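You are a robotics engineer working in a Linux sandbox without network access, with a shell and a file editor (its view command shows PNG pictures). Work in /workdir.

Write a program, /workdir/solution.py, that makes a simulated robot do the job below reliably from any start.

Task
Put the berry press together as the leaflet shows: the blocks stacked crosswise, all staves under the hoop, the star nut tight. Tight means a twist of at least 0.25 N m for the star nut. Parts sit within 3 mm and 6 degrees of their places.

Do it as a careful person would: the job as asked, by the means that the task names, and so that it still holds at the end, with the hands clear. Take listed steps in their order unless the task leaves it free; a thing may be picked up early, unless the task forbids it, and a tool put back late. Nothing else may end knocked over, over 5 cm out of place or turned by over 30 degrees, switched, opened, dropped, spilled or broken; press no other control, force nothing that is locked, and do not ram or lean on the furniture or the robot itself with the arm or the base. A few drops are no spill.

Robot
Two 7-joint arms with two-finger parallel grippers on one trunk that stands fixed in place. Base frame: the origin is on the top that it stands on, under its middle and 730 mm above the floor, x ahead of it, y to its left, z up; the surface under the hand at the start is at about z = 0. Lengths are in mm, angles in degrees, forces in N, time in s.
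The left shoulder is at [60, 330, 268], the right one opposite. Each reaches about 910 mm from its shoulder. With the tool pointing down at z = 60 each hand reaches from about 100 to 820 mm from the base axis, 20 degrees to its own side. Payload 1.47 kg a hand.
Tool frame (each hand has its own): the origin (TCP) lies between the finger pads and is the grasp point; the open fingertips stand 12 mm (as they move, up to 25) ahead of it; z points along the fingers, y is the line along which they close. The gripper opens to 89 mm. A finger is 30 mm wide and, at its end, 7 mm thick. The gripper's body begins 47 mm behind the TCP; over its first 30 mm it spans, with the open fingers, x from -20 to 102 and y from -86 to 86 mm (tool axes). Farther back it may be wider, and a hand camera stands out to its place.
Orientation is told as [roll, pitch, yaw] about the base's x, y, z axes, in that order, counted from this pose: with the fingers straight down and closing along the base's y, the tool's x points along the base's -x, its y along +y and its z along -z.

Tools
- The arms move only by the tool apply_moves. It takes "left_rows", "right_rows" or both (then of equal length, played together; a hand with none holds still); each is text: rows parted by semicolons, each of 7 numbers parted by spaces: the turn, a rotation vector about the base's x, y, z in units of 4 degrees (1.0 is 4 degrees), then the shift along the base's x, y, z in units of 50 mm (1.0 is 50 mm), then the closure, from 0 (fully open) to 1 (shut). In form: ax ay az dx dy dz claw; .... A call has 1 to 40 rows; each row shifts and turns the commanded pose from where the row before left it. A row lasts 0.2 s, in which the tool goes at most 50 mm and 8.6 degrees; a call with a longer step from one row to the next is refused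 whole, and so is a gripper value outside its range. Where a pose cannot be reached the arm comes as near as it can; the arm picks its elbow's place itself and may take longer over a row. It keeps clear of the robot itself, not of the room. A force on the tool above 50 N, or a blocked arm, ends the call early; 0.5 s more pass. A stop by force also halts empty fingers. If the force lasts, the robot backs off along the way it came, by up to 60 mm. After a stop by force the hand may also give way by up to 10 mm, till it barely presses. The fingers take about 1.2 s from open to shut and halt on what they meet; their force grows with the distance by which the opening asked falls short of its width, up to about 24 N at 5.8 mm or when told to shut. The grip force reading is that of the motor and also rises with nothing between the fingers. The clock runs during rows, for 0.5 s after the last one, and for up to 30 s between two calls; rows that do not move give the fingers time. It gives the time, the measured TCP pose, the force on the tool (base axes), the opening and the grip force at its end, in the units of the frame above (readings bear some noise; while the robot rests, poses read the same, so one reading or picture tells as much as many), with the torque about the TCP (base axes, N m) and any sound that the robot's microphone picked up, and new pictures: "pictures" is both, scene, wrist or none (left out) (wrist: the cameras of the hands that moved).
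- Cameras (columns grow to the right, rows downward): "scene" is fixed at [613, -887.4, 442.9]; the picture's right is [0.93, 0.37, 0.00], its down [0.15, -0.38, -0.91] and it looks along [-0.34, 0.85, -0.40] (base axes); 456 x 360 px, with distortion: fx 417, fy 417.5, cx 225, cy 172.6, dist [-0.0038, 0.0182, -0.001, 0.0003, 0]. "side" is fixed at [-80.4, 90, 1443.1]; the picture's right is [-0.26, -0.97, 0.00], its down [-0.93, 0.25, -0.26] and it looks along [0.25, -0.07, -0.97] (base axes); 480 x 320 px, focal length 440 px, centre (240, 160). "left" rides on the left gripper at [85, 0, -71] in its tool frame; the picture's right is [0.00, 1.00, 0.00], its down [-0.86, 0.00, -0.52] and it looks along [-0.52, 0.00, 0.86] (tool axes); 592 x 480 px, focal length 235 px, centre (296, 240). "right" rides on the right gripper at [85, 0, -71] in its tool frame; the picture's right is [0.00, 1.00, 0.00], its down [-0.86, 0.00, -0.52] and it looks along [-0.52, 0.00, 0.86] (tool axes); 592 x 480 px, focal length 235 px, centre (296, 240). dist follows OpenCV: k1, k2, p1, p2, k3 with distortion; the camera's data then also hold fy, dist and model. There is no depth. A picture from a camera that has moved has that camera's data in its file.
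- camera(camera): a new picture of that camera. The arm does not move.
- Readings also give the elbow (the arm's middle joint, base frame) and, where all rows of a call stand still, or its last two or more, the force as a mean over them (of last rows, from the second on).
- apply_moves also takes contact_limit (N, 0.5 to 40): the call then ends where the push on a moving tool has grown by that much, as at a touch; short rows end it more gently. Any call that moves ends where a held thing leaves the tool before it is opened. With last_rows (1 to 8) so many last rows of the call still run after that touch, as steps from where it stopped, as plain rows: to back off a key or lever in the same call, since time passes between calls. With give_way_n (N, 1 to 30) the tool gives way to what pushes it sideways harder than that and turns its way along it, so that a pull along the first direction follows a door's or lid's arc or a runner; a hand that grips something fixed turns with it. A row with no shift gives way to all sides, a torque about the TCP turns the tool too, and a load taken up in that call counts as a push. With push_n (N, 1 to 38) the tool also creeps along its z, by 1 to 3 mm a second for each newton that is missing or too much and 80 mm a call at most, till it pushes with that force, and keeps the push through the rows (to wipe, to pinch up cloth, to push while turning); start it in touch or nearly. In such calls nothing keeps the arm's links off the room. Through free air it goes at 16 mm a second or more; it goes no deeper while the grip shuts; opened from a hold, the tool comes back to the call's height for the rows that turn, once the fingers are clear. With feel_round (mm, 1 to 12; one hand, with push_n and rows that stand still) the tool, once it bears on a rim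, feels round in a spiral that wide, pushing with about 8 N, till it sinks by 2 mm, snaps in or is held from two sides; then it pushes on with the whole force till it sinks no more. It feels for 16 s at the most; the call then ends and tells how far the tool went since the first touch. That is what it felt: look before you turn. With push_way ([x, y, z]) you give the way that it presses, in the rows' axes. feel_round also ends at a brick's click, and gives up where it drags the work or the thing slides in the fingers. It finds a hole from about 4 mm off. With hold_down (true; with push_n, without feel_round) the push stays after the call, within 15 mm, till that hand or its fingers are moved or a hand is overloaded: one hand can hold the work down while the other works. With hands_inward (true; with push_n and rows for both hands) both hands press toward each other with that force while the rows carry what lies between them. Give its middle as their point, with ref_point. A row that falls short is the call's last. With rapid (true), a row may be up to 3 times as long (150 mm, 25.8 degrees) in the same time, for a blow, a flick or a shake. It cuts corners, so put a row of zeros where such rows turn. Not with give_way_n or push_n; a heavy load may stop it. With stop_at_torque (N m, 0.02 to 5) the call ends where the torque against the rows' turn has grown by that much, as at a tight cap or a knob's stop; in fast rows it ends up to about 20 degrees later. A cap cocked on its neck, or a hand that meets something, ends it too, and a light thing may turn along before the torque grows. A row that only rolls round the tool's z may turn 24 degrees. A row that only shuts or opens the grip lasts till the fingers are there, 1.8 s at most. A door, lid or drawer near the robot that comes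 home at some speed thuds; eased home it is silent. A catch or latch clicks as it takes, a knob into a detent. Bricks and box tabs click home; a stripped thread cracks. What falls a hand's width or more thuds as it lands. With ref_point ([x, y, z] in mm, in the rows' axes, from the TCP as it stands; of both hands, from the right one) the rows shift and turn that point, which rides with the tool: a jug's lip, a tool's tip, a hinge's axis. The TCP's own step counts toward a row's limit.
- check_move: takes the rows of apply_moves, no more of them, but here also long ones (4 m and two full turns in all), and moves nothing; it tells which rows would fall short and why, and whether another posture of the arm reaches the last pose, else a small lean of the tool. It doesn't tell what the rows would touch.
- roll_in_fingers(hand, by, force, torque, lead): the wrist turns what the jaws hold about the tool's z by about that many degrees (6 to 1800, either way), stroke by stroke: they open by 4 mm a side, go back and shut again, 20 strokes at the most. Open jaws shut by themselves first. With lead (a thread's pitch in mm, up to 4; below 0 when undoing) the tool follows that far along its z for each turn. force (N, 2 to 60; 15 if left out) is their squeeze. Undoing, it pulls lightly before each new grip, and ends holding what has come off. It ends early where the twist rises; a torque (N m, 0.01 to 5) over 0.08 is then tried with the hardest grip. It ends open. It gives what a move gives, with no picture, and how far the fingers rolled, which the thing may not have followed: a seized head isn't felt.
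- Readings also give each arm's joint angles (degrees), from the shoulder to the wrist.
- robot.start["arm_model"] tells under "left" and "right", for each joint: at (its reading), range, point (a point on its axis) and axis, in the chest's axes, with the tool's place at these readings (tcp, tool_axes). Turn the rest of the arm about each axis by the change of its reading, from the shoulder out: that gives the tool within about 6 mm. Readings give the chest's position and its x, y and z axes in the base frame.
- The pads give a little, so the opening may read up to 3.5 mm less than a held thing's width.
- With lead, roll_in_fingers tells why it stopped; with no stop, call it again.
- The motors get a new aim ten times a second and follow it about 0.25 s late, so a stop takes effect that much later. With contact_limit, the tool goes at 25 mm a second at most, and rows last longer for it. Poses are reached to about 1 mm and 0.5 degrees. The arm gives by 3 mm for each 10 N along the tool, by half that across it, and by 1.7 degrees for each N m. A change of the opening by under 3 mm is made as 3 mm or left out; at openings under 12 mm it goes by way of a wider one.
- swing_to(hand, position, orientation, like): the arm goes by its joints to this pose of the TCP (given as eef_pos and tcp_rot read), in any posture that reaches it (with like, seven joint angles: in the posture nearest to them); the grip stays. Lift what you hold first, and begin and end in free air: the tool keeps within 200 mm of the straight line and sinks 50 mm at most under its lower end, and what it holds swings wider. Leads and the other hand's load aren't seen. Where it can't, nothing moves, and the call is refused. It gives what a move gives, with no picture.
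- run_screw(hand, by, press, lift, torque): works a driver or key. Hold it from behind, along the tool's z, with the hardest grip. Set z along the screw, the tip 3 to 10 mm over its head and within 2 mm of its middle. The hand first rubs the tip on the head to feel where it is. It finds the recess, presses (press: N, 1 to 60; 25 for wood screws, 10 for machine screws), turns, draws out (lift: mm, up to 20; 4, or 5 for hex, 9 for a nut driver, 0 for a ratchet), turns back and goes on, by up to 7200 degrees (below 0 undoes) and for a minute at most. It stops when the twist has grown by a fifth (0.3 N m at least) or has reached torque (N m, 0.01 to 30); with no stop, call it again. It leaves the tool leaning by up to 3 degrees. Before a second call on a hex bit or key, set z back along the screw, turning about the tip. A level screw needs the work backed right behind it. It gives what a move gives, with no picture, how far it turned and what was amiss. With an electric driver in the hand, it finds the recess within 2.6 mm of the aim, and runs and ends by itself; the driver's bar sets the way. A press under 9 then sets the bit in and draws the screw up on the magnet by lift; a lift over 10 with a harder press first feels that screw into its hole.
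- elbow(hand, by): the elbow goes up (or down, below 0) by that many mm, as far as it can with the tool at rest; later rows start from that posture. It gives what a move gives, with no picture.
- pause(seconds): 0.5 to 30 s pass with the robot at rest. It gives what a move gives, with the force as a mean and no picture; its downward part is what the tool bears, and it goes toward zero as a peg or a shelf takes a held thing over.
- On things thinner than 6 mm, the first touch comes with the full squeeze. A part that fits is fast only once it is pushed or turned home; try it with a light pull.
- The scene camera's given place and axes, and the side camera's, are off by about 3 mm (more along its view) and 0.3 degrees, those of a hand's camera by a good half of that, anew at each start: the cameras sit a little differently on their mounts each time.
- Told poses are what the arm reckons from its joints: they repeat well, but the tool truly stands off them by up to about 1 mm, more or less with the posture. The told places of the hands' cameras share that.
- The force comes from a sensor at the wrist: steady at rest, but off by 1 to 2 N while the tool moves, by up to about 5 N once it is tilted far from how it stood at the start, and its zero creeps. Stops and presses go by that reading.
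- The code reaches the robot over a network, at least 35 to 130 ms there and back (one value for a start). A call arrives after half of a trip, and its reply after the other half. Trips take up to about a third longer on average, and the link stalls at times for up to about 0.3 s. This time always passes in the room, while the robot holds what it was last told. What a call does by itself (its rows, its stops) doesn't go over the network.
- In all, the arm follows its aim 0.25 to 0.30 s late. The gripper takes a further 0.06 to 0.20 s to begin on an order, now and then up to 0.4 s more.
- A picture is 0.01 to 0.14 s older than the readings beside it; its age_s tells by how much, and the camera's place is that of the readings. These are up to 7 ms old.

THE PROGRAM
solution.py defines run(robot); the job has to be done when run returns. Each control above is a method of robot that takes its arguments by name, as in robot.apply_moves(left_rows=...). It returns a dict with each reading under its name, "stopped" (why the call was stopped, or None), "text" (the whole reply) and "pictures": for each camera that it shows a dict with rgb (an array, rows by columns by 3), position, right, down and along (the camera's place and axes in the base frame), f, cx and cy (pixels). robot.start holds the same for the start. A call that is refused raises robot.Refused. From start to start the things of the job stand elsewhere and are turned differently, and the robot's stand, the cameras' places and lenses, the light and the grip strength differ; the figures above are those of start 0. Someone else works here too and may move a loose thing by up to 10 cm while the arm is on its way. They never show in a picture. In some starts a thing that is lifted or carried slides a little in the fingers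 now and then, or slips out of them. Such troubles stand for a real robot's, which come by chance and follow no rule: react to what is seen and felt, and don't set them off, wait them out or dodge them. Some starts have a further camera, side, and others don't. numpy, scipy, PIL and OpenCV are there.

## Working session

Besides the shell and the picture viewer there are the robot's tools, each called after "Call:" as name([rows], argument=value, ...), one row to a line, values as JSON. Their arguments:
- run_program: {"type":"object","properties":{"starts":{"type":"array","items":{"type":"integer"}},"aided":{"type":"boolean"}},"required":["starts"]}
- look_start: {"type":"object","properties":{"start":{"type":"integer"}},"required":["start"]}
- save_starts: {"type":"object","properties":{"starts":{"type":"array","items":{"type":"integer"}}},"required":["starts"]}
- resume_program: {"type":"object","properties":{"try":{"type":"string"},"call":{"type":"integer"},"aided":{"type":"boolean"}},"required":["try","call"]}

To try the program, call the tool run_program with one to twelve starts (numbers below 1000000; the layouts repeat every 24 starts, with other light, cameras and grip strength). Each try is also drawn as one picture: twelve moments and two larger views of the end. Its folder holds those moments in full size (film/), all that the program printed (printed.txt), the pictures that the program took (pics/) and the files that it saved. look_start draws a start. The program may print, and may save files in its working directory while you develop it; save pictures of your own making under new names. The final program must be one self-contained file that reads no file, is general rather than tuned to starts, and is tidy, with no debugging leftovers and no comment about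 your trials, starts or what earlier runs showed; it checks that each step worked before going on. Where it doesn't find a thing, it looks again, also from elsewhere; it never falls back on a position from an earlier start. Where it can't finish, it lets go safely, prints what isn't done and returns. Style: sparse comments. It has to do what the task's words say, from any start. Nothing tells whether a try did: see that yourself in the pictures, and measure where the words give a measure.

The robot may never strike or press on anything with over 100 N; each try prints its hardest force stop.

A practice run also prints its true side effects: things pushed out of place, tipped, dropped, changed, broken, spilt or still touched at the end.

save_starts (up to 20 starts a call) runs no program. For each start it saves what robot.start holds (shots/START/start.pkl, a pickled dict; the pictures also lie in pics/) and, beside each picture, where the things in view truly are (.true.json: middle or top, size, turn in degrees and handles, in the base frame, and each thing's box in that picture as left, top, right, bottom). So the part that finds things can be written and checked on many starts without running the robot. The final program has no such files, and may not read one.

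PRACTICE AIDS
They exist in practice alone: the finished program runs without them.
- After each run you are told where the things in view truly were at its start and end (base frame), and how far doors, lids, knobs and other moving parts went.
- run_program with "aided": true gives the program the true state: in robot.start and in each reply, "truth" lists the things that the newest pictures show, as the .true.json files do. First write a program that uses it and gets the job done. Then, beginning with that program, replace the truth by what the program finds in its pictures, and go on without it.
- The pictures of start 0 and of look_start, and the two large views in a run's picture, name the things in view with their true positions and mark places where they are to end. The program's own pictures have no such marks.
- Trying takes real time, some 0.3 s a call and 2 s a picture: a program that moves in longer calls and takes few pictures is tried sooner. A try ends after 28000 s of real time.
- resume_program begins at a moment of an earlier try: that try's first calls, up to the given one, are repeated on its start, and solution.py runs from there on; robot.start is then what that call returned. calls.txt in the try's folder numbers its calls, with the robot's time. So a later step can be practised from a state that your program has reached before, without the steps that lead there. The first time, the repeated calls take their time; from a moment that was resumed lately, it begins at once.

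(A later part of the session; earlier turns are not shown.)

```bash
cd /workdir && cat src/j_job.py
```

```text
# ---------------------------------------------------------------- the job

PATIENCE = 30
TIGHT, PITCH = 0.45, 1.75
PECKS = np.r_[[vec(0, 0, 0)], polar(1.4, (0, 180, 90, 270)), polar(2.8, (0, 180)), polar(2, (45, 135, 225, 315)), polar(2.8, (90, 270))]


class Job:
    def __init__(self, robot):
        self.robot, self.scene = robot, Scene()
        self.arms = [Arm(robot, name) for name in HANDS]
        self.planner = Planner(self.arms, self.scene)
        self.pilot = Pilot(self.planner)
        self.watch = Watch(self.arms, self.scene, self.pilot)
        self.doubts, self.tries, self.tight = [], 0, False

    def work(self):
        self.watch.survey()
        attempts = collections.Counter()
        while self.scene.undone():
            progress = sum(bool(thing.seat) for thing in self.scene.parts)
            attempts[progress] += 1
            if attempts[progress] > PATIENCE:
                raise Trouble(f'no headway with the {self.scene.undone()[0].name}')
            try:
                self.recover()
                if self.scene.undone():
                    self.step(self.scene.undone()[0])
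            except Lost as lost:
                self.doubts.append(lost.things)
            except Trouble:
                pass

    def let_go(self):
        """Puts down what is still held and takes the hands away."""
        for arm in self.arms:
            for self.tries in range(1, 5):
                with contextlib.suppress(Trouble):
                    if arm.load and not arm.empty:
                        self.put(arm, self.planner.put_down(arm, []))
        for arm in self.arms:
            with contextlib.suppress(Trouble):
                self.pilot.park(arm)

    def recover(self):
        """Notes what has slipped out of a hand, and finds what is no longer where it was."""
        for arm in self.arms:
            if arm.load:
                arm.grip(0)
                if arm.empty:
                    self.doubts.append([arm.load])
                    self.scene.things.remove(arm.load)
                    arm.load = None
        if self.doubts and not any(arm.load for arm in self.arms):
            self.watch.find_missing([thing.middle for things in self.doubts for thing in things])
            self.doubts.clear()

    def step(self, stage):
        for arm in self.arms:
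            if arm.load:
                self.tries += 1
                wanted = arm.load.shape is stage.shape and self.tries < 4 and not self.doubts and not self.scene.intruders(arm.load)
                return self.put(arm, self.planner.put_down(arm, self.scene.goals(stage) if wanted else []))
        move, self.tries = self.plan(stage), 0
        self.approach(move)
        if isinstance(move, Shove):
            return self.shove(move)
        if isinstance(move, Drag):
            return self.drag(move)
        self.pick(move)
        self.put(move.arm, move.put)

    def plan(self, stage):
        scene, planner = self.scene, self.planner
        things = [thing for thing in scene.all(stage.shape) if not thing.seat]
        if not things:
            raise Lost([])
        intruders = scene.intruders()
        for margin in (3, 1, -1):
            if intruders:
                move = planner.clear_press(intruders, stage, margin)
            else:
                move = planner.next_move(things, scene.goals(stage), margin)
            if move:
                return move
        for arm in self.arms:
            arm.shunned.clear()
        raise Lost(intruders or things)

    def approach(self, move):
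        """Brings the fingers down by the thing, after a close look at it."""
        arm, thing, way = move.arm, move.thing, move.pick
        thing.pose = way.pose
        self.pilot.make_way(arm)
        arm.grip(way.opening)
        with arm.trying(way.hand):
            self.pilot.fly(arm, way.top, way.joints)
            if not arm.reaches(backed_off(way.hand), way.hand):
                raise Trouble(f'the {thing.shape.name} is out of reach this way')
        views = [arm.look()]
        self.watch.confirm(arm, views[0])
        with arm.trying(way.hand):
            arm.go(backed_off(way.hand), contact_limit=8)
            views.append(arm.look())
            self.watch.refine(thing, views)
            hand = thing.pose @ way.grasp.pose
            if self.planner.space(arm, [thing]).gap(hand, way.grasp.width, way.opening) < min(0, way.gap - 1):
                raise Trouble(f'no room for the fingers at the {thing.shape.name}')
            arm.move(backed_off(hand, 35), backed_off(hand, 10), hand, pace=(5, 5, 2.5), contact_limit=4)
            if arm.pose.gap(hand)[0] > 3:
                raise Lost([thing])

    def shove(self, move):
        arm, thing = move.arm, move.thing
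        thing.pose, thing.moves = thing.pose.shifted(move.by - 4 * unit(move.by)), thing.moves + 1
        arm.shift(move.by, pace=4, contact_limit=6)
        back = arm.aim.shifted(-3 * unit(move.by))
        arm.go(back, backed_off(back), pace=(3, 10))
        self.check(arm, thing, None)

    def drag(self, move):
        arm, thing, goal = move.arm, move.thing, move.goal
        arm.shift(-9 * EZ, pace=1.3, contact_limit=3)
        start = flat(*thing.pose.t, heading(thing.pose.R[:, 0]))
        end, hold = Pose((*goal.t[:2], start.t[2]), goal.R), start.inv() @ arm.aim
        arm.move(*(start.toward(end, share) @ hold for share in np.linspace(0, 1, 7)), pace=2, rest=2, push_n=5)
        thing.pose, thing.level = arm.pose @ hold.inv(), True
        arm.go(backed_off(arm.aim), pace=8)
        self.watch.audit(self.watch.press_views(arm))

    @staticmethod
    def pick(move):
        arm, thing, way = move.arm, move.thing, move.pick
        with arm.trying(way.hand):
            arm.grip(0)
            if not -5 < arm.opening - way.grasp.width < 3:
                arm.grip(way.opening)
                raise Lost([thing])
        arm.load, arm.hold, arm.width, arm.taken = thing, arm.pose.inv() @ thing.pose, arm.opening, way
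        arm.hold.t[1] = way.grasp.pose.inv().t[1]
        thing.seat, thing.moves = None, thing.moves + 1
        near = backed_off(arm.aim)
        arm.go(backed_off(arm.aim, 24), near, raised(near, arm.carried), pace=(6, 15, 25))

    def put(self, arm, way):
        thing, stage, seat = arm.load, ASIDE, None
        if isinstance(way.pose, Goal):
            stage, seat = way.pose.stage, way.pose.seat
        screwed = seat and thing.shape is NUT
        way = wound_back(arm, way) if screwed else way
        with arm.trying(way.hand):
            self.pilot.fly(arm, way.top, way.joints)
            if not arm.reaches(way.hand):
                raise Trouble(f'the {thing.shape.name} cannot be put down this way')
        target = self.line_up(arm, way, stage)
        self.lower(arm, target, stage)
        if seat and not stage.guided:
            self.trim(arm, target)
        if screwed:
            self.screw_on(arm, seat)
        else:
            self.release(arm, way, target)
            self.check(arm, thing, seat)

    def line_up(self, arm, way, stage):
        """Brings the load over its place by sight, and gives the pose that it is to have there."""
        thing, target = arm.load, way.pose.shifted(-EZ * stage.drop)
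        in_press = self.scene.press.pose.inv() @ target
        space = self.planner.space(arm, [thing])
        for look in range(4):
            view = arm.look()
            self.watch.follow_load(arm, view)
            if stage is not ASIDE:
                target = self.watch.refine_press([view]) @ in_press
            elif not look and not self.doubts:
                self.watch.confirm(arm, view)
            hand = target @ arm.hold.inv()
            lowest = hand.shifted(EZ * stage.drop)
            if max(lowest.gap(way.hand)) > 2.5:
                if min(space.gap(lowest, way.grasp.width, way.opening), space.ground_gap(lowest, way.grasp.width)) < 0:
                    raise Trouble(f'the {thing.shape.name} has slid in the fingers')
            hover = hand.shifted(EZ * stage.hover)
            error = max(arm.aim.gap(hover))
            if error > 0.3 and not arm.move(hover, contact_limit=8):
                if stage is ASIDE and arm.pose.gap(hover)[0] < 15 * (1 + self.tries):
                    break
                self.doubts.append([thing] + [self.scene.press] * (stage is not ASIDE))
                raise Trouble(f'the {thing.shape.name} has met something too early')
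            if error < 2:
                break
        return target

    def lower(self, arm, target, stage):
        """Feels the load down into its place, trying all round where it catches on an edge."""
        tare, start = arm.force, arm.aim
        floor = start.t[2] - (arm.load.pose.t[2] - target.t[2]) - 25
        touches = []
        for peck in PECKS @ turn(EZ, heading(start.R[:, 0])).T:
            if touches:
                arm.go(*(Pose((*xy, max(touches) + 2.5), start.R) for xy in (arm.aim.t[:2], (start.t + peck)[:2])), pace=3)
            for _ in range(4):
                self.touch_down(arm, floor, 7 if touches and stage.guided else 3.5)
                side = (arm.force - tare) * (1, 1, 0)
                if norm(side) > 1.5:
                    arm.shift(unit(side) * min(1.5, norm(side) / 5))
                if arm.load.pose.t[2] - target.t[2] < stage.drop:
                    return
                touches.append(arm.pose.t[2])
                if touches[-1] > min(touches[:-1], default=np.inf) - 1 and norm(side) < 1.5:
                    break
            if not stage.guided:
                return
        self.doubts.append([self.scene.press, arm.load])
        raise Trouble(f'the {arm.load.shape.name} does not go in')

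    @staticmethod
    def touch_down(arm, floor, force=3.5):
        arm.shift(EZ * (floor - arm.aim.t[2]), pace=1.3, contact_limit=force)
        if arm.empty:
            raise Trouble(f'the {arm.load.shape.name} has slipped out')

    def trim(self, arm, target):
        """Sets the load down anew as long as the hand has come down beside its aim."""
        for _ in range(3):
            error = (target.t - arm.load.pose.t) * (1, 1, 0)
            if norm(error) < 0.8:
                return
            arm.move(arm.aim.shifted(2 * EZ), arm.aim.shifted(2 * EZ + 0.8 * error), pace=2, contact_limit=5)
            self.touch_down(arm, arm.aim.t[2] - 8)

    @staticmethod
    def release(arm, way, target):
        thing, arm.load = arm.load, None
        thing.pose, thing.level = Pose((*thing.pose.t[:2], target.t[2]), target.R), True
        arm.grip(way.opening)
        arm.go(backed_off(arm.aim, 24), backed_off(arm.aim), pace=(6, 13))

    def check(self, arm, thing, seat):
        """Looks how the thing has come to lie; from all round, if it is not plainly in its seat."""
        views, released = [arm.look()], thing.pose
        if self.watch.review(thing, views) and thing.level:
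            if not seat or np.less(misfit(thing, self.watch.refine_press(views) @ seat), GOOD_FIT).all():
                thing.seat = seat
                return
        thing.pose, thing.level = released, True
        if seat:
            self.watch.audit(self.watch.press_views(arm))
        if not seat or not self.watch.complete():
            raise Lost([thing])

    def screw_on(self, arm, seat):
        """Starts the nut on the thread, runs it down and makes sure that it has come to bear."""
        nut, home = arm.load, self.scene.press.pose @ seat
        arm.move(*(arm.aim.turned(turn(EZ, -by), nut.pose.t) for by in (90, 180, 270)), push_n=4, stop_at_torque=0.3)
        held_at = arm.pose.t[2]
        arm.shift(EZ * 5, pace=1, contact_limit=4)
        if arm.empty or arm.pose.t[2] > held_at + 3:
            raise Trouble('the star nut did not take the thread')
        arm.load, nut.pose, nut.seat = None, home, seat
        for _ in range(3):
            for _ in range(6):
                arm.roll(900, torque=TIGHT, lead=PITCH)
                if 'rose to the torque' in (arm.stopped or '') or 'shut on nothing' in (arm.stopped or ''):
                    break
            tight, grip = 'rose to the torque' in (arm.stopped or ''), arm.aim
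            excess = self.feel_top(arm, home.t[2] + NUT_HEIGHT)
            if excess < -10:
                nut.seat = None
                raise Lost([nut])
            self.tight = tight and excess < 4
            if self.tight:
                return
            arm.grip(70)
            arm.go(grip, pace=3, contact_limit=8)
            if tight:
                arm.roll(-360, torque=2 * TIGHT, lead=-PITCH)
        arm.go(backed_off(arm.aim), pace=8)

    @staticmethod
    def feel_top(arm, height):
        """Touches what is under the hand with shut fingers, and tells how far that stands above a height."""
        arm.go(backed_off(arm.aim), pace=8)
        above = arm.aim
        arm.grip(0)
        arm.shift(EZ * (height - 12 + reach(0) - above.t[2]), pace=1.3, contact_limit=3)
        excess = arm.pose.t[2] - reach(0) - height
        arm.go(above, pace=8)
        return excess


def wound_back(arm, way):
    """The same way with the wrist turned back, so that it has nearly a whole turn ahead."""
    sense = np.sign(arm.chain.forward(way.joints[None])[3][0, 6, 2])
    back = 150 - sense * way.joints[6]
    spin = turn(EZ, back), way.pose.t
    wound = Way(way.pose.turned(*spin), way.grasp, way.cost)
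    wound.opening, wound.top, wound.joints = way.opening, way.top.turned(*spin), way.joints + sense * back * np.eye(7)[6]
    return wound


ASIDE = Stage('aside', None, [], 12, 0, guided=False)


def run(robot):
    job = Job(robot)
    try:
        job.work()
    except Trouble as trouble:
        print(f'Stopped: {trouble}.')
    job.let_go()
    undone = [stage.name for stage in job.scene.undone()] + ['tightening the star nut'] * (not job.tight)
    print('Not done: ' + ', '.join(undone) if undone else 'The press is put together and the star nut is tight.')
```

```bash
cd /workdir && cat src/f_plan.py
```

```text
# ---------------------------------------------------------------- grasps

class Grasp:
    """The hand's pose in a thing's frame. A final grasp may also set the thing into the press."""

    def __init__(self, pose, width, cost=0.0, final=True):
        self.pose, self.width, self.cost, self.final = pose, width, cost, final


def pinches(anchor, closing, tilts, depth, width, cost=0.0, final=True, down=-EZ):
    """Grasps with the fingertips so deep past the anchor, leaning by each tilt."""
    for tilt in tilts:
        approach = turn(closing, tilt) @ down
        R = np.c_[np.cross(closing, approach), closing, approach]
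        yield Grasp(hand_at(vec(*anchor) + depth * approach, R, width), width, cost, final)


def both_ways(*values):
    return sorted({sign * value for value in values for sign in (1, -1)})


def stave_grasps():
    yield from pinches((0, 0, 39), EY, [0], 11, 12)
    yield from pinches((0, 0, 39), EY, both_ways(12, 24), 11, 12, 2)
    for z, cost in ((28, 2), (12, 3), (40, 5)):
        yield from pinches((0, 0, z), EY, both_ways(30, 45, 60, 90), 4, 12, cost, False)
        yield from pinches((0, 0, z), EX, both_ways(0, 15, 30, 45), 4, 31, cost, False)
        for tilt in both_ways(30, 45, 60, 90):
            above = (13.5 * np.cos(np.radians(tilt)) - 3.5) * np.sign(tilt)
            yield from pinches((0, -above, z), EX, [tilt], 0, 31, cost + 1, False)


def block_grasps():
    for depth, cost in ((3, 0), (-2, 1.5)):
        yield from pinches((0, 0, 0), EX, both_ways(0, 15, 30, 45, 60), depth, 74, cost)
        for x in both_ways(0, 12, 24):
            yield from pinches((x, 0, 0), EY, both_ways(0, 15, 30, 45), depth, 22, cost + (x / 9) ** 2, abs(x) < 20)
    for x, side in itertools.product(both_ways(0, 20), (1, -1)):
        yield from pinches((x, 0, 0), EZ, both_ways(0, 20, 40), -1, 26, 2, False, side * EY)
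        yield from pinches((x, -9 * side, 0), EZ, both_ways(40), 0, 26, 6, False, side * EY)


def plate_grasps():
    for side, closing in itertools.product((1, -1), (EY, -EY)):
        yield from pinches((28 * side, 25, 10), closing, [0], 0, 48.3)
        yield from pinches((28 * side, 25, 11.4), closing, [12 * side * closing[1]], 0, 48.3, 9)
        yield from pinches((0, 25.5, 10), closing, [20 * side], 0, 50, 1, False)


def plate_shoves():
    """A finger's corner set into the notch, or shut fingers set by the rim, each with the way that it pushes."""
    for closing, anchor in itertools.product((EY, -EY), ((0, 33.5, 29.6), (0, 37, 31.6))):
        for grasp in pinches(anchor, closing, (45, -45), 15, 54, anchor[1] / 2):
            yield grasp, 35 * EY
    for a, side, (tilt, radius) in itertools.product((25, 90, 155), (1, -1), ((0, 71), (30, 77), (45, 85))):
        for grasp in pinches(polar(radius, a, 10), polar(side, a - 90), [side * tilt], 0, 0):
            yield grasp, polar(-45, a)


def nut_grasps():
    yield from pinches((0, 0, 32), EY, [0], 0, 44)
    for closing, width in ((EY, 44), (EX, 49.5)):
        yield from pinches((0, 0, 38), closing, both_ways(20, 30, 45, 60, 90), 9, width, 2, False)


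def spins(step):
    return [Pose(R=turn(EZ, yaw)) for yaw in range(0, 360, step)]


def flips(height):
    return [Pose(), Pose(height * EZ, turn(EY, 180))]


GRASPS = {STRAINER: [*pinches((-2.6, 0, 12), EY, [30], 0, 21), *pinches((2.6, 0, 12), EY, [-30], 0, 21, 3)],
          DISC: [*pinches((0, 0, 2.5), EY, [0], 0, 58), *pinches((-6, 0, 7), EY, [20], 0, 58, 3), *pinches((6, 0, 7), EY, [-20], 0, 58, 3)],
          HOOP: [*pinches((0, 66, 2), EY, [0], 0, 23), *pinches((0, 66, 2), -EY, [0], 0, 23)],
          PLATE: [*plate_grasps()], BLOCK: [*block_grasps()], STAVE: [*stave_grasps()], NUT: [*nut_grasps()]}
SHOVES = {PLATE: [*plate_shoves()]}
DRAGS = {PLATE: [*pinches((0, 30, 19), EX, [0], 0, 28), *pinches((0, 30, 19), -EX, [0], 0, 28)]}
ROUND = (STRAINER, DISC, HOOP, NUT)
SPINS = {STRAINER: spins(15), PLATE: spins(360), BLOCK: spins(180), DISC: spins(15), STAVE: spins(180), HOOP: spins(12), NUT: spins(60)}
FLIPS = {PLATE: flips(16), BLOCK: flips(0), DISC: flips(10), STAVE: flips(0)}


def twins(thing):
    """All the poses in which the thing looks as it does."""
    return [thing.pose @ flip @ spin for flip in FLIPS.get(thing.shape, [Pose()]) for spin in SPINS[thing.shape]]


def misfit(thing, seat):
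    """How far the thing is from a seat, in mm and in degrees."""
    pose = min(twins(thing), key=lambda twin: twin.gap(seat)[1])
    distance = norm(pose(thing.shape.middle) - seat(thing.shape.middle))
    return distance, angle(pose.R[:, 2], seat.R[:, 2]) if thing.shape in ROUND else pose.gap(seat)[1]


# ---------------------------------------------------------------- planning

NEAR, CRUISE = 50.0, 168.0
STEEPEST, STEEPEST_IN_PRESS = 63.0, 35.0


def backed_off(hand, by=NEAR):
    """The hand drawn back as steeply as the thing between its fingers allows."""
    return hand.shifted(by * unit(EZ - hand.R[:, 1] * hand.R[2, 1]))


def raised(hand, carried=np.empty((0, 3))):
    """The hand lifted until it, and the points that it carries, pass over everything on the mat."""
    lowest = hand(np.r_[hand_corners(20).reshape(-1, 3), carried])[:, 2].min()
    return hand.shifted(EZ * max(0, CRUISE - lowest))


def hand_gap(points, hand, opening, offsets=np.zeros((1, 3))):
    """The least distance between the points and the hand, when that is shifted by each of the offsets."""
    middles, halves = hand_boxes(opening)
    points = points[norm(points[:, :2] - hand(vec(20, 0, -70))[:2]) < 170]
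    local = hand.local(points - offsets[:, None]).reshape(-1, 3)
    low, high = (middles - halves).min(0) - 30, (middles + halves).max(0) + 30
    local = local[((local > low) & (local < high)).all(1)].astype(np.float32)
    gaps = [30.0]
    for middle, half in zip(middles.astype(np.float32), halves.astype(np.float32)):
        near = local[np.abs(local[:, 2] - middle[2]) < half[2] + min(gaps)]
        gaps.append(box_distance(near - middle, half).min(initial=30))
    return min(gaps)


def steepest(pose):
    return STEEPEST_IN_PRESS if isinstance(pose, Goal) else STEEPEST


def crowding(gap, margin):
    return 25 * max(0, 1 - gap / (6 + 2 * margin)) ** 2


class Way:
    """A way down to a hand pose that has been checked for room."""

    def __init__(self, pose, grasp, cost):
        self.pose, self.grasp, self.cost = pose, grasp, cost
        self.hand = pose @ grasp.pose
        self.opening = self.gap = self.top = self.joints = None


class Move:
    def __init__(self, arm, thing, pick, put):
        self.arm, self.thing, self.pick, self.put = arm, thing, pick, put
        self.cost = pick.cost + pick.grasp.cost + put.cost


class Shove:
    def __init__(self, arm, thing, pick, by):
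        self.arm, self.thing, self.pick, self.by = arm, thing, pick, by


class Drag:
    def __init__(self, arm, thing, pick, goal):
        self.arm, self.thing, self.pick, self.goal = arm, thing, pick, goal


class Space:
    """What one arm has to keep clear of."""

    def __init__(self, arm, points, scene):
        self.arm, self.points, self.scene = arm, points, scene

    def tall(self):
        return cKDTree(self.points[self.points[:, 2] > 100])

    def ground_gap(self, hand, width):
        tip = reach(width)
        ends = [(x, y * (width / 2 + 3), tip - z) for x, z in ((-15, 4), (-12, 0), (0, 0), (12, 0), (15, 4)) for y in (-1, 1)]
        points = hand(np.r_[ends, hand_corners(width)[2:].reshape(-1, 3)])
        return (points[:, 2] - self.scene.ground(points)).min()

    def gap(self, hand, width, opening):
        """The room round the open hand on its way down, and round the fingers as they close."""
        near = backed_off(hand)
        rise = np.arange(0, raised(near).t[2] - near.t[2] + 25, 25)
        offsets = np.r_[np.linspace(0, near.t - hand.t, 4, endpoint=False), near.t - hand.t + np.outer(rise, EZ)]
        return min(hand_gap(self.points, hand, opening, offsets), hand_gap(self.points, hand, width))

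    def link_gap(self, joints):
        return self.tall.query(links(self.arm.chain.forward(joints)[2])[:, -8:])[0].min(1) - LINK_RADIUS

    def ways(self, poses, grasp, shape):
        """Those ways to these poses of a thing in which the hand points down enough."""
        ways = []
        for pose in poses:
            R = pose.R @ grasp.pose.R
            tilt = angle(R[:, 2], -EZ)
            if tilt < steepest(pose) and abs(R[2, 1]) < 0.45:
                way = Way(pose, grasp, tilt / 15 + (tilt / 50) ** 4 + 3 * max(0, -R[2, 0]) + 10 * abs(R[2, 1]))
                if self.ground_gap(way.hand, grasp.width) > 1.2 and not self.arm.shuns(way.hand):
                    way.top = raised(backed_off(way.hand), grasp.pose.local(shape.skin))
                    ways.append(way)
        return ways

    def within_reach(self, ways):
        if not ways:
            return []
        high, high_ok = self.arm.chain.solve([way.top for way in ways])
        low, low_ok = self.arm.chain.solve([way.hand for way in ways], high, 0)
        gaps = self.link_gap(low)
        for way, joints, strain, gap in zip(ways, high, np.maximum(strains(high), strains(low)), gaps):
            way.joints = joints
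            way.cost += strain + crowding(gap, 6) + 0.7 * max(0, 130 - norm((way.hand.t - self.arm.chain.points[0])[:2]))
        ok = high_ok & low_ok & (gaps > 0) & (np.abs(high - low).max(1) < 70) & (low[:, 3] < 171)
        return sorted(itertools.compress(ways, ok), key=lambda way: way.cost)

    def clear(self, way, widenings, margin):
        """Chooses how far to open the fingers and adds the cost of that; false if there is no room."""
        best = np.inf
        for extra, cost in widenings:
            if cost < best:
                opening = min(FULL_OPENING, way.grasp.width + extra)
                gap = self.gap(way.hand, way.grasp.width, opening)
                if gap >= margin and cost + crowding(gap, margin) < best:
                    best, way.opening, way.gap = cost + crowding(gap, margin), opening, gap
        way.cost += best
        return np.isfinite(best)


def strains(joints):
    """A cost for postures near a joint's end, at full stretch or with the wrist straight."""
    q = np.abs(joints)
    excess = np.c_[(q[:, 6] - 120) / 25, (q[:, 4] - 100) / 30, (q[:, 3] - 158) / 5, (60 - q[:, 3]) / 12, (30 - joints[:, 5]) / 10]
    return np.sum(np.maximum(excess, 0) ** 2, 1) + q[:, 6] / 180 + q[:, 0] / 90


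PICK_WIDENINGS = ((22, 0), (15, 1), (9, 5))
PUT_WIDENINGS = ((12, 0), (7, 1))


def best_put(space, shape, grasp, goals, margin):
    best = None
    for way in space.within_reach(space.ways(goals, grasp, shape)):
        if best and way.cost > best.cost - 1:
            break
        if space.clear(way, PUT_WIDENINGS, margin) and (not best or way.cost < best.cost):
            best = way
    return best


def best_move(space, thing, goals, grasps, margin, put_margin, limit):
    """The cheapest way for this arm to take the thing to one of the goals, if there is one under the limit."""
    poses, best, puts = twins(thing), None, {}
    grasps = [g for g in grasps if any((goal.R @ g.pose.R)[2, 2] < -np.cos(np.radians(steepest(goal))) for goal in goals)]
    picks = [way for grasp in grasps for way in space.ways(poses, grasp, thing.shape)]
    for pick in sorted(space.within_reach(picks), key=lambda way: way.cost + way.grasp.cost):
        grasp = pick.grasp
        if pick.cost + grasp.cost + min((put.cost for put in puts.values() if put), default=0) > limit:
            break
        if puts.get(grasp, True) and space.clear(pick, PICK_WIDENINGS, margin) and pick.cost + grasp.cost < limit:
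            if grasp not in puts:
                puts[grasp] = best_put(space, thing.shape, grasp, goals, put_margin)
            if puts[grasp] and pick.cost + grasp.cost + puts[grasp].cost < limit:
                best = Move(space.arm, thing, pick, puts[grasp])
                limit = best.cost - 0.5
    return best


def lying(R):
    """The nearest turn in which one of the thing's axes is upright."""
    k = np.abs(R[2]).argmax()
    axis = R[:, k] * np.sign(R[2, k])
    return turn(np.cross(axis, EZ), angle(axis, EZ)) @ R


def upright(thing):
    return max(twin.R[2, 2] for twin in twins(thing)) > 0.9


def resting(shape, spot, R):
    """The poses in which a shape that is turned by R, and then about the vertical, rests on a spot."""
    lift = spot - R @ shape.middle
    lift[2] = spot[2] - (shape.skin @ R[2]).min()
    return [Pose(lift, R).turned(turn(EZ, yaw), spot) for yaw in range(0, 360, 30)]


class Planner:
    """Chooses the next thing to carry, and how."""

    def __init__(self, arms, scene):
        self.arms, self.scene = arms, scene

    def space(self, arm, without=()):
        other, = (a for a in self.arms if a is not arm)
        skins = [thing.skin for thing in self.scene.things if thing not in without]
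        return Space(arm, np.concatenate(skins + [other.home_skin]), self.scene)

    def spots(self, thing):
        """Free places on the mat, the roomiest and nearest first."""
        grid = self.scene.mat.pose(vec(*itertools.product(range(-120, 131, 10), range(-380, 381, 10), [MAT])))
        others = [t for t in self.scene.things if t is not thing and t.shape is not UNDERLAY]
        taken = np.concatenate([t.skin for t in others] + [[t.middle for t in others]])
        room = cKDTree(taken[:, :2]).query(grid[:, :2])[0] - np.abs(thing.shape.skin[:, :2]).max()
        liking = np.minimum(room, 65) - norm(grid - thing.middle) / 40
        liking[room < 10] = -np.inf
        spots = []
        while len(spots) < 6 and np.isfinite(liking.max()):
            spots.append(grid[liking.argmax()])
            liking[norm(grid - spots[-1]) < 100] = -np.inf
        return spots

    def covering(self, thing, without=()):
        """The loose things that lie over this one."""
        points = thing.pose(thing.shape.core)
        return [other for other in self.scene.parts if other is not thing and other not in without
                and hidden(points + 300 * EZ, points, [other]).any()]

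    def cheapest(self, things, goals, grasps, margins, without=()):
        best = None
        for thing in things:
            if self.covering(thing, without):
                continue
            for arm in sorted(self.arms, key=lambda arm: -arm.side * thing.middle[1]):
                space = self.space(arm, [thing, *without])
                best = best_move(space, thing, goals, grasps, *margins, best.cost - 0.5 if best else np.inf) or best
            if best and best.cost < 7:
                break
        return best

    def to_seat(self, things, goals, margin, without=()):
        grasps = [grasp for grasp in GRASPS[things[0].shape] if grasp.final]
        return self.cheapest(things, goals, grasps, (margin, 0.3), without)

    def aside(self, thing, margin, turns, goals=(), without=()):
        """A move to a free place; with goals, to one from which the thing can go on toward them."""
        for R in turns:
            for spot in self.spots(thing):
                poses = resting(thing.shape, spot, R)
                for _ in range(3):
                    move = self.cheapest([thing], poses, GRASPS[thing.shape], (margin, 3), without)
                    if not move:
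                        break
                    if not goals or self.goes_on(thing, move.put.pose, goals, without):
                        return move
                    poses = [pose for pose in poses if pose.gap(move.put.pose)[1] > 40]
        return None

    def goes_on(self, thing, pose, goals, without):
        real, thing.pose = thing.pose, pose
        move = self.to_seat([thing], goals, 3, without) if upright(thing) else self.aside(thing, 3, [np.eye(3)], (), without)
        thing.pose = real
        return move and move.cost < 25

    @staticmethod
    def turns(thing):
        """The ways to put the thing down: upright, as it lies, or halfway round if it is upside down."""
        R = lying(thing.pose.R)
        if upright(thing):
            return [np.eye(3)]
        return [np.eye(3), turn(EY, 90) if R[2, 2] < -0.9 else R]

    def next_move(self, things, goals, margin):
        """A move to a seat, or else one that makes it possible."""
        move = self.to_seat(things, goals, margin)
        if move and move.cost < 16:
            return move
        for thing in sorted(things, key=lambda thing: -thing.skin[:, 2].max()):
            if not upright(thing) and thing.moves < 6:
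                turning = self.aside(thing, margin, [np.eye(3)], goals)
                if turning and (not move or turning.cost < move.cost):
                    return turning
        for thing in things:
            move = move or thing.moves < 6 and (self.make_room(thing, goals, margin) or self.shove(thing, margin))
        return move

    def shove(self, thing, margin):
        """A push along the ground that frees a thing which cannot be taken where it lies."""
        shoves = []
        for arm, (grasp, by) in itertools.product(self.arms, SHOVES.get(thing.shape, ()) if upright(thing) else ()):
            space = self.space(arm, [thing])
            for way in space.within_reach(space.ways(twins(thing), grasp, thing.shape)):
                step = way.pose.R @ by * (1, 1, 0)
                way.opening, way.gap = grasp.width, space.gap(way.hand, grasp.width, grasp.width)
                free = cKDTree(space.points[space.points[:, 2] > MAT + 1]).query(thing.skin + step)[0].min()
                if min(way.gap, free - 3, space.gap(way.hand.shifted(step), grasp.width, grasp.width)) >= margin:
                    way.cost += grasp.cost + crowding(way.gap, margin)
                    shoves.append(Shove(arm, thing, way, step))
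        return min(shoves, key=lambda shove: shove.pick.cost, default=None)

    def make_room(self, thing, goals, margin, depth=2):
        """A move that puts the thing aside, or one of those that stand in the way of that."""
        move = self.aside(thing, margin, self.turns(thing), goals)
        if move or not depth:
            return move
        neighbours = sorted((t for t in self.scene.parts if t is not thing and not t.seat and t.moves < 4),
                            key=lambda t: norm(t.middle - thing.middle))[:5]
        for without in [[t] for t in neighbours] + [neighbours + self.covering(thing)]:
            wanted = goals and self.to_seat([thing], goals, margin, without)
            wanted = wanted or self.aside(thing, margin, self.turns(thing), (), without)
            for blocker in self.blockers(wanted, margin) if wanted else ():
                move = self.make_room(blocker, (), margin, depth - 1)
                if move:
                    return move
        return None

    def blockers(self, move, margin):
        ways = (move.pick, move.put)
        return self.covering(move.thing) + [
            thing for thing in self.scene.parts if thing is not move.thing and not thing.seat
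            and any(Space(move.arm, thing.skin, self.scene).gap(w.hand, w.grasp.width, w.opening) < margin + 3 for w in ways)]

    def clear_press(self, intruders, stage, margin):
        """A move that takes a stray part in the press to its seat, or out."""
        goals = self.scene.goals(stage)
        for thing in intruders:
            move = thing.shape is stage.shape and (
                self.drag(thing, goals, margin) or len(intruders) == 1 and self.to_seat([thing], goals, margin))
            move = move or self.aside(thing, margin, self.turns(thing))
            if move:
                return move
        return None

    def drag(self, thing, goals, margin):
        """A move that slides a part, which lies flat at the height of its seats, into the nearest of them."""
        pose, goal = min(itertools.product(twins(thing), goals), key=lambda pair: pair[0].gap(pair[1])[1])
        level = flat(*pose.t[:2], goal.t[2] - goal.stage.drop, heading(pose.R[:, 0]))
        if np.greater(level.gap(pose), (3.5, 5)).any() or self.covering(thing):
            return None
        drags = []
        for arm, grasp in itertools.product(self.arms, DRAGS.get(thing.shape, ())):
            space = self.space(arm, [thing])
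            drags += [Drag(arm, thing, way, goal) for way in space.within_reach(space.ways([level], grasp, thing.shape))
                      if space.clear(way, [(0, 0)], margin - 2)]
        return min(drags, key=lambda drag: drag.pick.cost, default=None)

    def put_down(self, arm, goals):
        """A way to put the load down as it now sits in the fingers: at one of the goals, or aside, or back where it lay."""
        thing, space, taken = arm.load, self.space(arm, [arm.load]), arm.taken
        grasp, hanging = Grasp(arm.hold.inv(), arm.width + 1), taken.hand @ arm.hold
        places = [resting(thing.shape, spot + lift * EZ, R) for R, lift in ((np.eye(3), 0), (lying(hanging.R), 0), (hanging.R, 6))
                  for spot in self.spots(thing)]
        for poses in [goals] + places:
            way = best_put(space, thing.shape, grasp, poses, 0.3)
            if way:
                return way
        way = Way(hanging, grasp, 0)
        way.opening, way.top, way.joints = taken.opening, taken.top, taken.joints
        return way
```

```bash
cd /workdir && cat src/g_scene.py src/h_pilot.py src/i_watch.py
```

```text
# ---------------------------------------------------------------- the scene

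class Stage:
    """One step of the leaflet, with seats in the press's frame.

    A part is lined up at hover over its seat and let go no higher than drop. A guided one has to enter something.
    """

    def __init__(self, name, shape, seats, hover, drop=2.5, guided=True):
        self.name, self.shape, self.seats = name, shape, seats
        self.hover, self.drop, self.guided = hover, drop, guided


class Goal(Pose):
    """Where a part is let go over its seat."""

    def __init__(self, pose, stage, seat):
        super().__init__(pose.t + stage.drop * EZ, pose.R)
        self.stage, self.seat = stage, seat


BLOCK_OFFSET = 21.0
STAGES = [Stage('strainer', STRAINER, [flat(0, 0, SLOT_FLOOR)], 104, 4),
          Stage('half plates', PLATE, [flat(0, 0, 31.6, yaw) for yaw in (-90, 90)], 23, 10.3),
          Stage('lower blocks', BLOCK, [flat(0, y, 60.6) for y in both_ways(BLOCK_OFFSET)], 10, guided=False),
          Stage('upper blocks', BLOCK, [flat(x, 0, 86.6, 90) for x in both_ways(BLOCK_OFFSET)], 10, guided=False),
          Stage('thrust disc', DISC, [flat(0, 0, 99.6)], 32, 5),
          Stage('staves', STAVE, [Pose(polar(SLOT_RADIUS, a, SLOT_FLOOR + 50), turn(EZ, a + 90)) for a in range(0, 360, 36)], 21, 5),
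          Stage('hoop', HOOP, [flat(0, 0, SLOT_FLOOR + 85)], 22, 5),
          Stage('star nut', NUT, [flat(0, 0, 109.6)], 22, 14.5)]
GOOD_FIT, ALLOWED_FIT = (2.2, 4.5), (3.5, 6.5)
PARTS = (HOOP, STRAINER, DISC, PLATE, BLOCK, STAVE, NUT)


class Scene:
    def __init__(self):
        self.things = [Thing(STAND, Pose())]

    def all(self, shape):
        return [thing for thing in self.things if thing.shape is shape]

    def missing(self, shape):
        return shape.count - len(self.all(shape))

    @property
    def press(self):
        return self.all(PRESS)[0]

    @property
    def mat(self):
        return self.all(UNDERLAY)[0]

    @property
    def parts(self):
        return [thing for thing in self.things if thing.shape in PARTS]

    def ground(self, points, inset=0.0):
        return MAT * (np.abs(self.mat.pose.local(points)[..., :2]) < MAT_HALF - inset).all(-1)

    def open_seats(self, stage):
        return [seat for seat in stage.seats if not any(thing.seat is seat for thing in self.things)]

    def undone(self):
        return [stage for stage in STAGES if self.open_seats(stage)]

    def goals(self, stage):
        return [Goal(self.press.pose @ seat @ spin, stage, seat) for seat in self.open_seats(stage) for spin in SPINS[stage.shape]]

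    def intruders(self, but=None):
        """The parts that lie in the press, but not in a seat; the topmost first."""
        inside = [thing for thing in self.parts
                  if not thing.seat and thing is not but and norm(self.press.pose.local(thing.skin)[:, :2]).min() < 82]
        return sorted(inside, key=lambda thing: -thing.middle[2])

    def exposed(self):
        """The parts in the press that lie open to view and can have been knocked out of place."""
        k = STAGES.index(self.undone()[0])
        seats = STAGES[k].seats + (STAGES[k - 1].seats if STAGES[k - 1].shape in (BLOCK, STAVE) else [])
        return [thing for thing in self.parts if thing.seat in seats] + self.intruders()

    def assign_seats(self, press):
        """Counts an exposed part as seated if it lies in a seat, and the steps before are done."""
        former = {thing: thing.seat for thing in self.exposed()}
        for thing in former:
            thing.seat = None
        for stage in self.undone():
            for seat, thing in itertools.product(self.open_seats(stage), former):
                limits = ALLOWED_FIT if former[thing] is seat else GOOD_FIT
                if thing.shape is stage.shape and np.less(misfit(thing, press @ seat), limits).all():
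                    thing.seat = seat
            if self.open_seats(stage):
                return

    def shift_press(self, pose):
        pose = flat(*pose.t[:2], MAT, heading(pose.R[:, 0]))
        change, self.press.pose = pose @ self.press.pose.inv(), pose
        for thing in self.things:
            if thing.seat:
                thing.pose = change @ thing.pose
# ---------------------------------------------------------------- getting about

class Pilot:
    """Takes one arm at a time through free air, while the other waits out of the way."""

    DETOURS = vec((0, 0, 0), (0, 0, 50), (0, 0, 110), (-70, 0, 50), (70, 0, 50), (-70, 0, 130), (0, 0, 180))

    def __init__(self, planner):
        self.planner = planner

    @staticmethod
    def rise(arm):
        top = raised(arm.aim, arm.carried)
        if top.t[2] > arm.aim.t[2] + 8:
            arm.go(top)

    def park(self, arm):
        self.rise(arm)
        if not self.swing(arm, arm.home, arm.home_joints):
            raise Trouble(f'no clear way back for the {arm.name} arm')

    def make_way(self, arm):
        for other in self.planner.arms:
            if other is not arm:
                self.park(other)
        self.rise(arm)

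    def fly(self, arm, pose, joints):
        self.make_way(arm)
        if not self.swing(arm, pose, joints, 1):
            self.park(arm)
            if not self.swing(arm, pose, joints, 2):
                raise Trouble(f'no clear way for the {arm.name} arm')

    def visit(self, arm, pose):
        """Takes the empty hand to a pose in whatever posture; false if that is out of reach."""
        self.make_way(arm)
        points = self.planner.space(arm).points
        path = [arm.aim.toward(pose, share) for share in np.linspace(0.1, 0.9, 9)]
        if all(hand_gap(points, step, FULL_OPENING) > 20 for step in path) and arm.reaches(pose):
            if not arm.move(pose, pace=40):
                raise Trouble(f'the {arm.name} hand was stopped on its way')
            if max(arm.pose.gap(pose)) < 2:
                return True
        (joints,), (reached,) = arm.chain.solve([pose])
        return reached and self.swing(arm, pose, joints, 2)

    @staticmethod
    def clearance(space, start, end, slack=0.0):
        """The room to spare when the joints turn evenly from one posture to the other; less is asked near the ends."""
        arm = space.arm
        joints = np.linspace(start, end, 4 + int(np.abs(end - start).max() / 4))
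        t, R, _, _ = arm.chain.forward(joints)
        skin = np.r_[hand_corners(arm.opening).reshape(-1, 3), arm.carried[::15]] @ R.transpose(0, 2, 1) + t[:, None]
        room = space.tall.query(skin, distance_upper_bound=80)[0].min(1)
        for k in np.flatnonzero(room < 80):
            room[k] = min(room[k], hand_gap(space.tall.data, Pose(t[k], R[k]), arm.opening))
        gaps = np.array([np.minimum(room, 30), space.link_gap(joints), skin[..., 2].min(1)])
        travel = norm(skin[:, None] - skin[[0, -1]]).max(2)
        near_ends = (gaps[:, None, [0, -1]] - 4 + travel / 12).min(2)
        return (gaps - np.minimum(near_ends, vec(28, 20, CRUISE - 15)[:, None] - slack)).min()

    def swing(self, arm, pose, joints, depth=3):
        """Goes there by the joints, with detours where needed; false if no way is found."""
        space = self.planner.space(arm, [arm.load])
        if max(arm.pose.gap(pose)) < 2 or self.clearance(space, arm.joints, joints, 0 if depth else 15) >= 0 and arm.swing(pose, joints):
            return True
        middle = (arm.joints + joints) / 2
        poses = [arm.chain.pose(middle).shifted(by) for by in self.DETOURS]
        vias = [(min(self.clearance(space, arm.joints, via), self.clearance(space, via, joints), 0), via_pose, via)
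                for via_pose, via, reached in zip(poses, *arm.chain.solve(poses, middle)) if reached]
        if not depth or not vias:
            return False
        return self.swing(arm, *max(vias, key=lambda via: via[0])[1:], depth - 1) and self.swing(arm, pose, joints, depth - 1)
# ---------------------------------------------------------------- keeping watch

def station(x, y, pitch, yaw=0.0):
    R = hand_down(yaw, pitch)
    return Pose(vec(x, y, 330) - R @ CAMERA, R)


def stations(rows, ys, yaw):
    """A round of places to look from, there and back along the rows, on either side."""
    return [station(x, side * y, pitch, side * yaw) for side in (1, -1)
            for k, (x, pitch) in enumerate(rows) for y in ys[::(-1) ** k]]


ROUNDS = [stations(((240, 35), (400, 12), (520, 25)), (410, 270, 130), 0),
          stations(((200, 40), (330, 30), (480, 15)), (480, 340, 200, 50), -30),
          stations(((280, 50), (420, -10)), (450, 300, 150, 20), 35)]
CALIBRATING_SIGHTS = (330, 0, 20), (230, 5, 30), (240, 35, -50), (230, 20, -110), (230, 10, 110), (320, 20, -60)
CHECKING_SIGHTS = (235, 25, -10), (235, 25, -90), (235, 25, -170), (235, -25, -90), (225, 0, -90)
TABLE = vec(-90, -600), vec(800, 600)
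PRESS_FLOORS = 32, 43, 55, 81, 105

SLID = vec(4, 4, 0.15, 0.01, 0.01, 4)
NUDGED = vec(2, 2, 0.4, 0.6, 0.6, 2)
STANDING = vec(3, 3, 0.6, 0.2, 0.2, 0.6)
LOOSE = vec(3, 3, 3, 4, 4, 4)
HELD = vec(0.6, 0.4, 0.5, 0.15, 0.2, 0.7)
SUNK = vec(0.6, 0.4, 2, 0.15, 0.3, 0.7)
TURNED = vec(1.2, 0.4, 2, 0.15, 2, 0.7)


def there(thing, doubt=1.0):
    return thing.score > doubt * (0.21 if thing.shape is NUT else 0.32)


class Watch:
    """Finds the things and keeps the scene up to date."""

    def __init__(self, arms, scene, pilot):
        self.arms, self.scene, self.pilot = arms, scene, pilot
        self.reported = set()

    def others(self, thing):
        return [other for other in self.scene.things if other is not thing]

    def tour(self, poses, arm=None):
        """Views from these poses, or from higher up where there is no room."""
        views = []
        for pose in poses:
            looker = arm or self.arms[int(pose.t[1] < 0)]
            points = self.pilot.planner.space(looker).points
            lifted = (pose.shifted(lift * EZ) for lift in (0, 30, 60, 90))
            pose = next((pose for pose in lifted if hand_gap(points, pose, FULL_OPENING) > 20), None)
            if pose and self.pilot.visit(looker, raised(pose)):
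                if looker.opening < FULL_OPENING - 5:
                    looker.grip(FULL_OPENING)
                if pose.t[2] < looker.aim.t[2] - 3:
                    looker.move(pose, contact_limit=8)
                views.append(looker.look())
        return views

    def round_press(self, arm, sights, height):
        """Views of the press, each from a distance, a slant and a bearing."""
        poses = []
        for distance, slant, bearing in sights:
            R = hand_down(bearing * arm.side, 23 - slant)
            eye = self.scene.press.pose(height * EZ) - distance * turn(EZ, bearing * arm.side) @ turn(EY, -slant) @ -EZ
            poses.append(Pose(eye - R @ CAMERA, R))
        return self.tour(poses, arm)

    def press_views(self, arm=None):
        arm = arm or self.arms[int(self.scene.press.pose.t[1] < 0)]
        return self.round_press(arm, CHECKING_SIGHTS, 85)

    def survey(self):
        """Finds the press, calibrates the cameras on it, and finds the tall leaflet before going near it."""
        scene, views = self.scene, []
        outer = [pose for pose in ROUNDS[0] if pose(CAMERA)[0] > 450]
        for poses in ROUNDS:
            views += self.tour([pose for pose in poses if pose(CAMERA)[0] < 450])
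            scene.things += self.find_press(Search(views, TABLE))
            if not scene.missing(PRESS):
                break
        else:
            raise Trouble('the press was not found')
        close = [view for arm in self.arms[::-1] for view in self.round_press(arm, CALIBRATING_SIGHTS, RING_TOP)]
        calibrate([scene.press], views + close, [], [LEVEL])
        self.search(Search(views, TABLE), [BOARD])
        for poses in [outer] + ROUNDS[1:]:
            views += self.tour(poses)
            self.search(Search(views, TABLE), [UNDERLAY])
            if not scene.missing(UNDERLAY):
                break
        else:
            raise Trouble('the mat was not found')
        for board in scene.all(BOARD):
            fit(board, views, spans=(12, 10, 8, 6, 4, 3, 2, 2))
        balance(views, scene.mat)
        found = self.search(self.over_table(views))
        things = [thing for thing in scene.things if thing.shape is not STAND]
        scene.shift_press(scene.press.pose)
        scene.mat.pose.t[2] = 0
        calibrate(things, views + close, scene.things, [SLIDING if t.shape in (PRESS, UNDERLAY) else ANY for t in things])
        for thing in found:
            self.settle(thing, views)
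        if not self.complete():
            self.find_missing(rounds=ROUNDS[1:], views=views)

    def find_press(self, search):
        """The press, turned so that its spout matches too."""
        found = search.find(PRESS, 1, self.scene.all(STAND))
        rivals = [Thing(PRESS, press.pose @ spin) for press in found for spin in spins(36)]
        for rival in rivals:
            fit(rival, search.views, (), LEVEL, (4, 3, 2))
        return sorted(rivals, key=lambda rival: rival.score)[-1:]

    def complete(self):
        return not any(self.scene.missing(shape) for shape in (RACK, BOARD, *PARTS))

    def over_table(self, views):
        middle = self.scene.mat.pose.t[:2]
        return Search(views, (middle - (400, 480), middle + (345, 480)))

    def over_press(self, views):
        middle = self.scene.press.pose.t[:2]
        return Search(views, (middle - 125, middle + 125), PRESS_FLOORS)

    def search(self, search, shapes=(RACK, BOARD, *PARTS), hints=()):
        """Adds the missing things that the search turns up."""
        scene, count = self.scene, len(self.scene.things)
        for shape in shapes:
            if scene.missing(shape) and len(search.views) > 2:
                scene.things += search.find(shape, scene.missing(shape), scene.things, hints)
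        return scene.things[count:]

    def settle(self, thing, views):
        """Refines the pose, and lays the thing level if it looks so."""
        others = self.others(thing)
        fit(thing, views, others, LOOSE, (3, 2, 2))
        if thing.shape is BLOCK:
            polish(thing, views, others)
        sunk = (self.scene.ground(thing.skin, 4) - thing.skin[:, 2]).max()
        if sunk > 0.5:
            thing.pose = thing.pose.shifted(EZ * (sunk - 0.5))
            fit(thing, views, others, SLID, (3, 2, 2))
        righting = lying(thing.pose.R) @ thing.pose.R.T
        thing.level = False
        if norm(rotvec(righting)) < 6:
            rival = Thing(thing.shape, thing.pose.turned(righting, thing.middle))
            drop = rival.skin[:, 2].min() - self.scene.ground(rival.skin).max()
            rival.pose = rival.pose.shifted(-EZ * drop * (abs(drop) < 4))
            fit(rival, views, others, SLID, (3, 2, 2))
            if rival.score > thing.score - (0.1 if thing.shape is NUT else 0.025):
                thing.pose, thing.score, thing.level = rival.pose, rival.score, True

    def gone(self, things, views, doubt=1.0):
        """Those of the things that these views should show, and don't."""
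        gone = []
        for thing in things:
            near = [view for view in views if norm(view.pose.t - thing.middle) < 400]
            if near and not thing.seat and thing.shape not in (STAND, UNDERLAY, BOARD):
                probe = Thing(thing.shape, thing.pose)
                match = fit(probe, near, self.others(thing), NUDGED, (3, 2, 2))
                if match.coverage > 0.3 and not there(probe, doubt):
                    gone.append(thing)
        return gone

    def confirm(self, arm, view):
        """Makes sure that nothing under the hand has been moved."""
        if arm.load:
            view.mask(arm.load.skin)
        near = [thing for thing in self.scene.parts if thing is not arm.load and (thing, thing.moves) not in self.reported
                and norm((thing.middle - arm.pose.t)[:2]) < 200]
        gone = self.gone(near, [view], 0.7)
        if gone:
            self.reported.update((thing, thing.moves) for thing in gone)
            raise Lost(gone)

    def refine(self, thing, views):
        """Refines the pose, also from a little nearer and farther, which looks much the same."""
        others, sideways = self.others(thing), np.cross(views[-1].tool.R[:, 1], EZ)
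        matches = [fit(Thing(thing.shape, thing.pose.shifted(by * sideways)), views, others, SLID if thing.level else NUDGED, (6, 5, 4, 3, 2, 2))
                   for by in (0, -7, 7)]
        best = max(matches, key=lambda match: max(0.45, match.thing.score + 0.05) if match is matches[0] else match.thing.score)
        thing.score = best.thing.score
        if there(thing):
            thing.pose = best.thing.pose
        elif best.coverage > 0.15:
            raise Lost([thing])

    def review(self, thing, views):
        """Refines the pose, also if the thing has tilted; false if it is not there."""
        others, rival = self.others(thing), Thing(thing.shape, thing.pose)
        fit(thing, views, others, SLID if thing.level else NUDGED, (5, 4, 3, 2, 2))
        fit(rival, views, others, ANY, (8, 8, 6, 4, 3, 2, 2))
        if rival.score > max(thing.score + 0.12, 0.45) and max(misfit(rival, thing.pose)) > 3.5:
            thing.pose, thing.score, thing.level = rival.pose, rival.score, False
        return there(thing, 0.8)

    def refine_press(self, views):
        """The pose of the press as these views show it."""
        press = self.scene.press
        probe = Thing(PRESS, press.pose)
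        fit(probe, views, self.others(press), STANDING, (5, 4, 3, 2, 2))
        if not there(probe):
            raise Lost([press])
        self.scene.shift_press(probe.pose)
        return probe.pose

    def follow_load(self, arm, view):
        """Finds how the load sits in the fingers, also after it has slid or turned between the pads."""
        thing, tool = arm.load, view.tool
        others, start, closing = self.others(thing), thing.pose, tool.R[:, 1]
        pads = tool(EZ * (reach(arm.opening) - 10))

        def held(pose, spread, spans):
            match = fit(Thing(thing.shape, pose), [view], others, spread, spans, tool.R)
            return match.thing, match.score_across(closing) + match.thing.score if len(match.index) >= 10 else np.nan

        best, firm = held(start, HELD, (6, 5, 4, 3, 2, 2))
        if firm < 0.9:
            downs, worth = (-EZ, -tool.R @ arm.taken.hand.R[2]), 0
            tilts = range(-52, 53, 4) if norm(np.cross(thing.middle - pads, EZ)) > 4 else range(-6, 7, 3)
            for down, depth, tilt in itertools.product(downs[:1 + (angle(*downs) > 8)], range(0, 21, 3), tilts):
                pose = start.turned(turn(closing, tilt), pads).shifted(depth * down)
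                rival, score = held(pose, TURNED if tilt else SUNK, (5, 3, 2))
                value = score - 0.25 * bool(tilt) - 0.15 * abs(tilt) / tilts.stop
                if score > (max(0.95, 1.75 * firm) if tilt else max(0.88, firm + 0.25)) and value > worth:
                    best, worth = rival, value
        thing.pose, thing.score = best.pose, best.score
        arm.hold = tool.inv() @ thing.pose

    def audit(self, views):
        """Checks the parts that lie open in the press, and looks there for missing ones."""
        scene = self.scene
        press = self.refine_press(views)
        for thing in scene.exposed():
            if len(Match(thing, views, scene.things).index) > 60 and not self.review(thing, views):
                scene.things.remove(thing)
        for thing in self.search(self.over_press(views), PARTS):
            self.settle(thing, views)
        scene.assign_seats(press)

    def find_missing(self, places=(), rounds=ROUNDS, views=()):
        """Looks for what has moved or is missing: near these places first, then all over, then from elsewhere.

        Things at these places, and in later rounds all poor matches, have to prove themselves anew.
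        """
        scene, tours, views, doubted = self.scene, list(rounds), list(views), []
        if len(places):
            near = [pose for pose in tours[0] if norm(np.array(places)[:, :2] - pose(CAMERA)[:2]).min() < 250]
            tours[:1] = near, [pose for pose in tours[0] if pose not in near]
        for k, poses in enumerate(tours):
            views += self.tour(poses)
            gone = self.gone(scene.things, views)
            for press in self.find_press(Search(views, TABLE)) if scene.press in gone else ():
                scene.shift_press(press.pose)
            doubted += [thing for thing in scene.parts if not thing.seat and thing not in scene.intruders()
                        and (thing.score < 0.6 if k else any(norm(place - thing.middle) < 60 for place in places))]
            scene.things = [thing for thing in scene.things if thing not in gone + doubted or thing.shape is PRESS]
            for thing in self.search(self.over_table(views), hints=doubted):
                self.settle(thing, views)
                thing.moves = max((old.moves for old in doubted if norm(old.middle - thing.middle) < 40), default=0)
            by_press = any(norm((place - scene.press.pose.t)[:2]) < 170 for place in places)
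            if not k and (by_press or not self.complete()):
                self.audit(self.press_views())
            if self.complete():
                return
```

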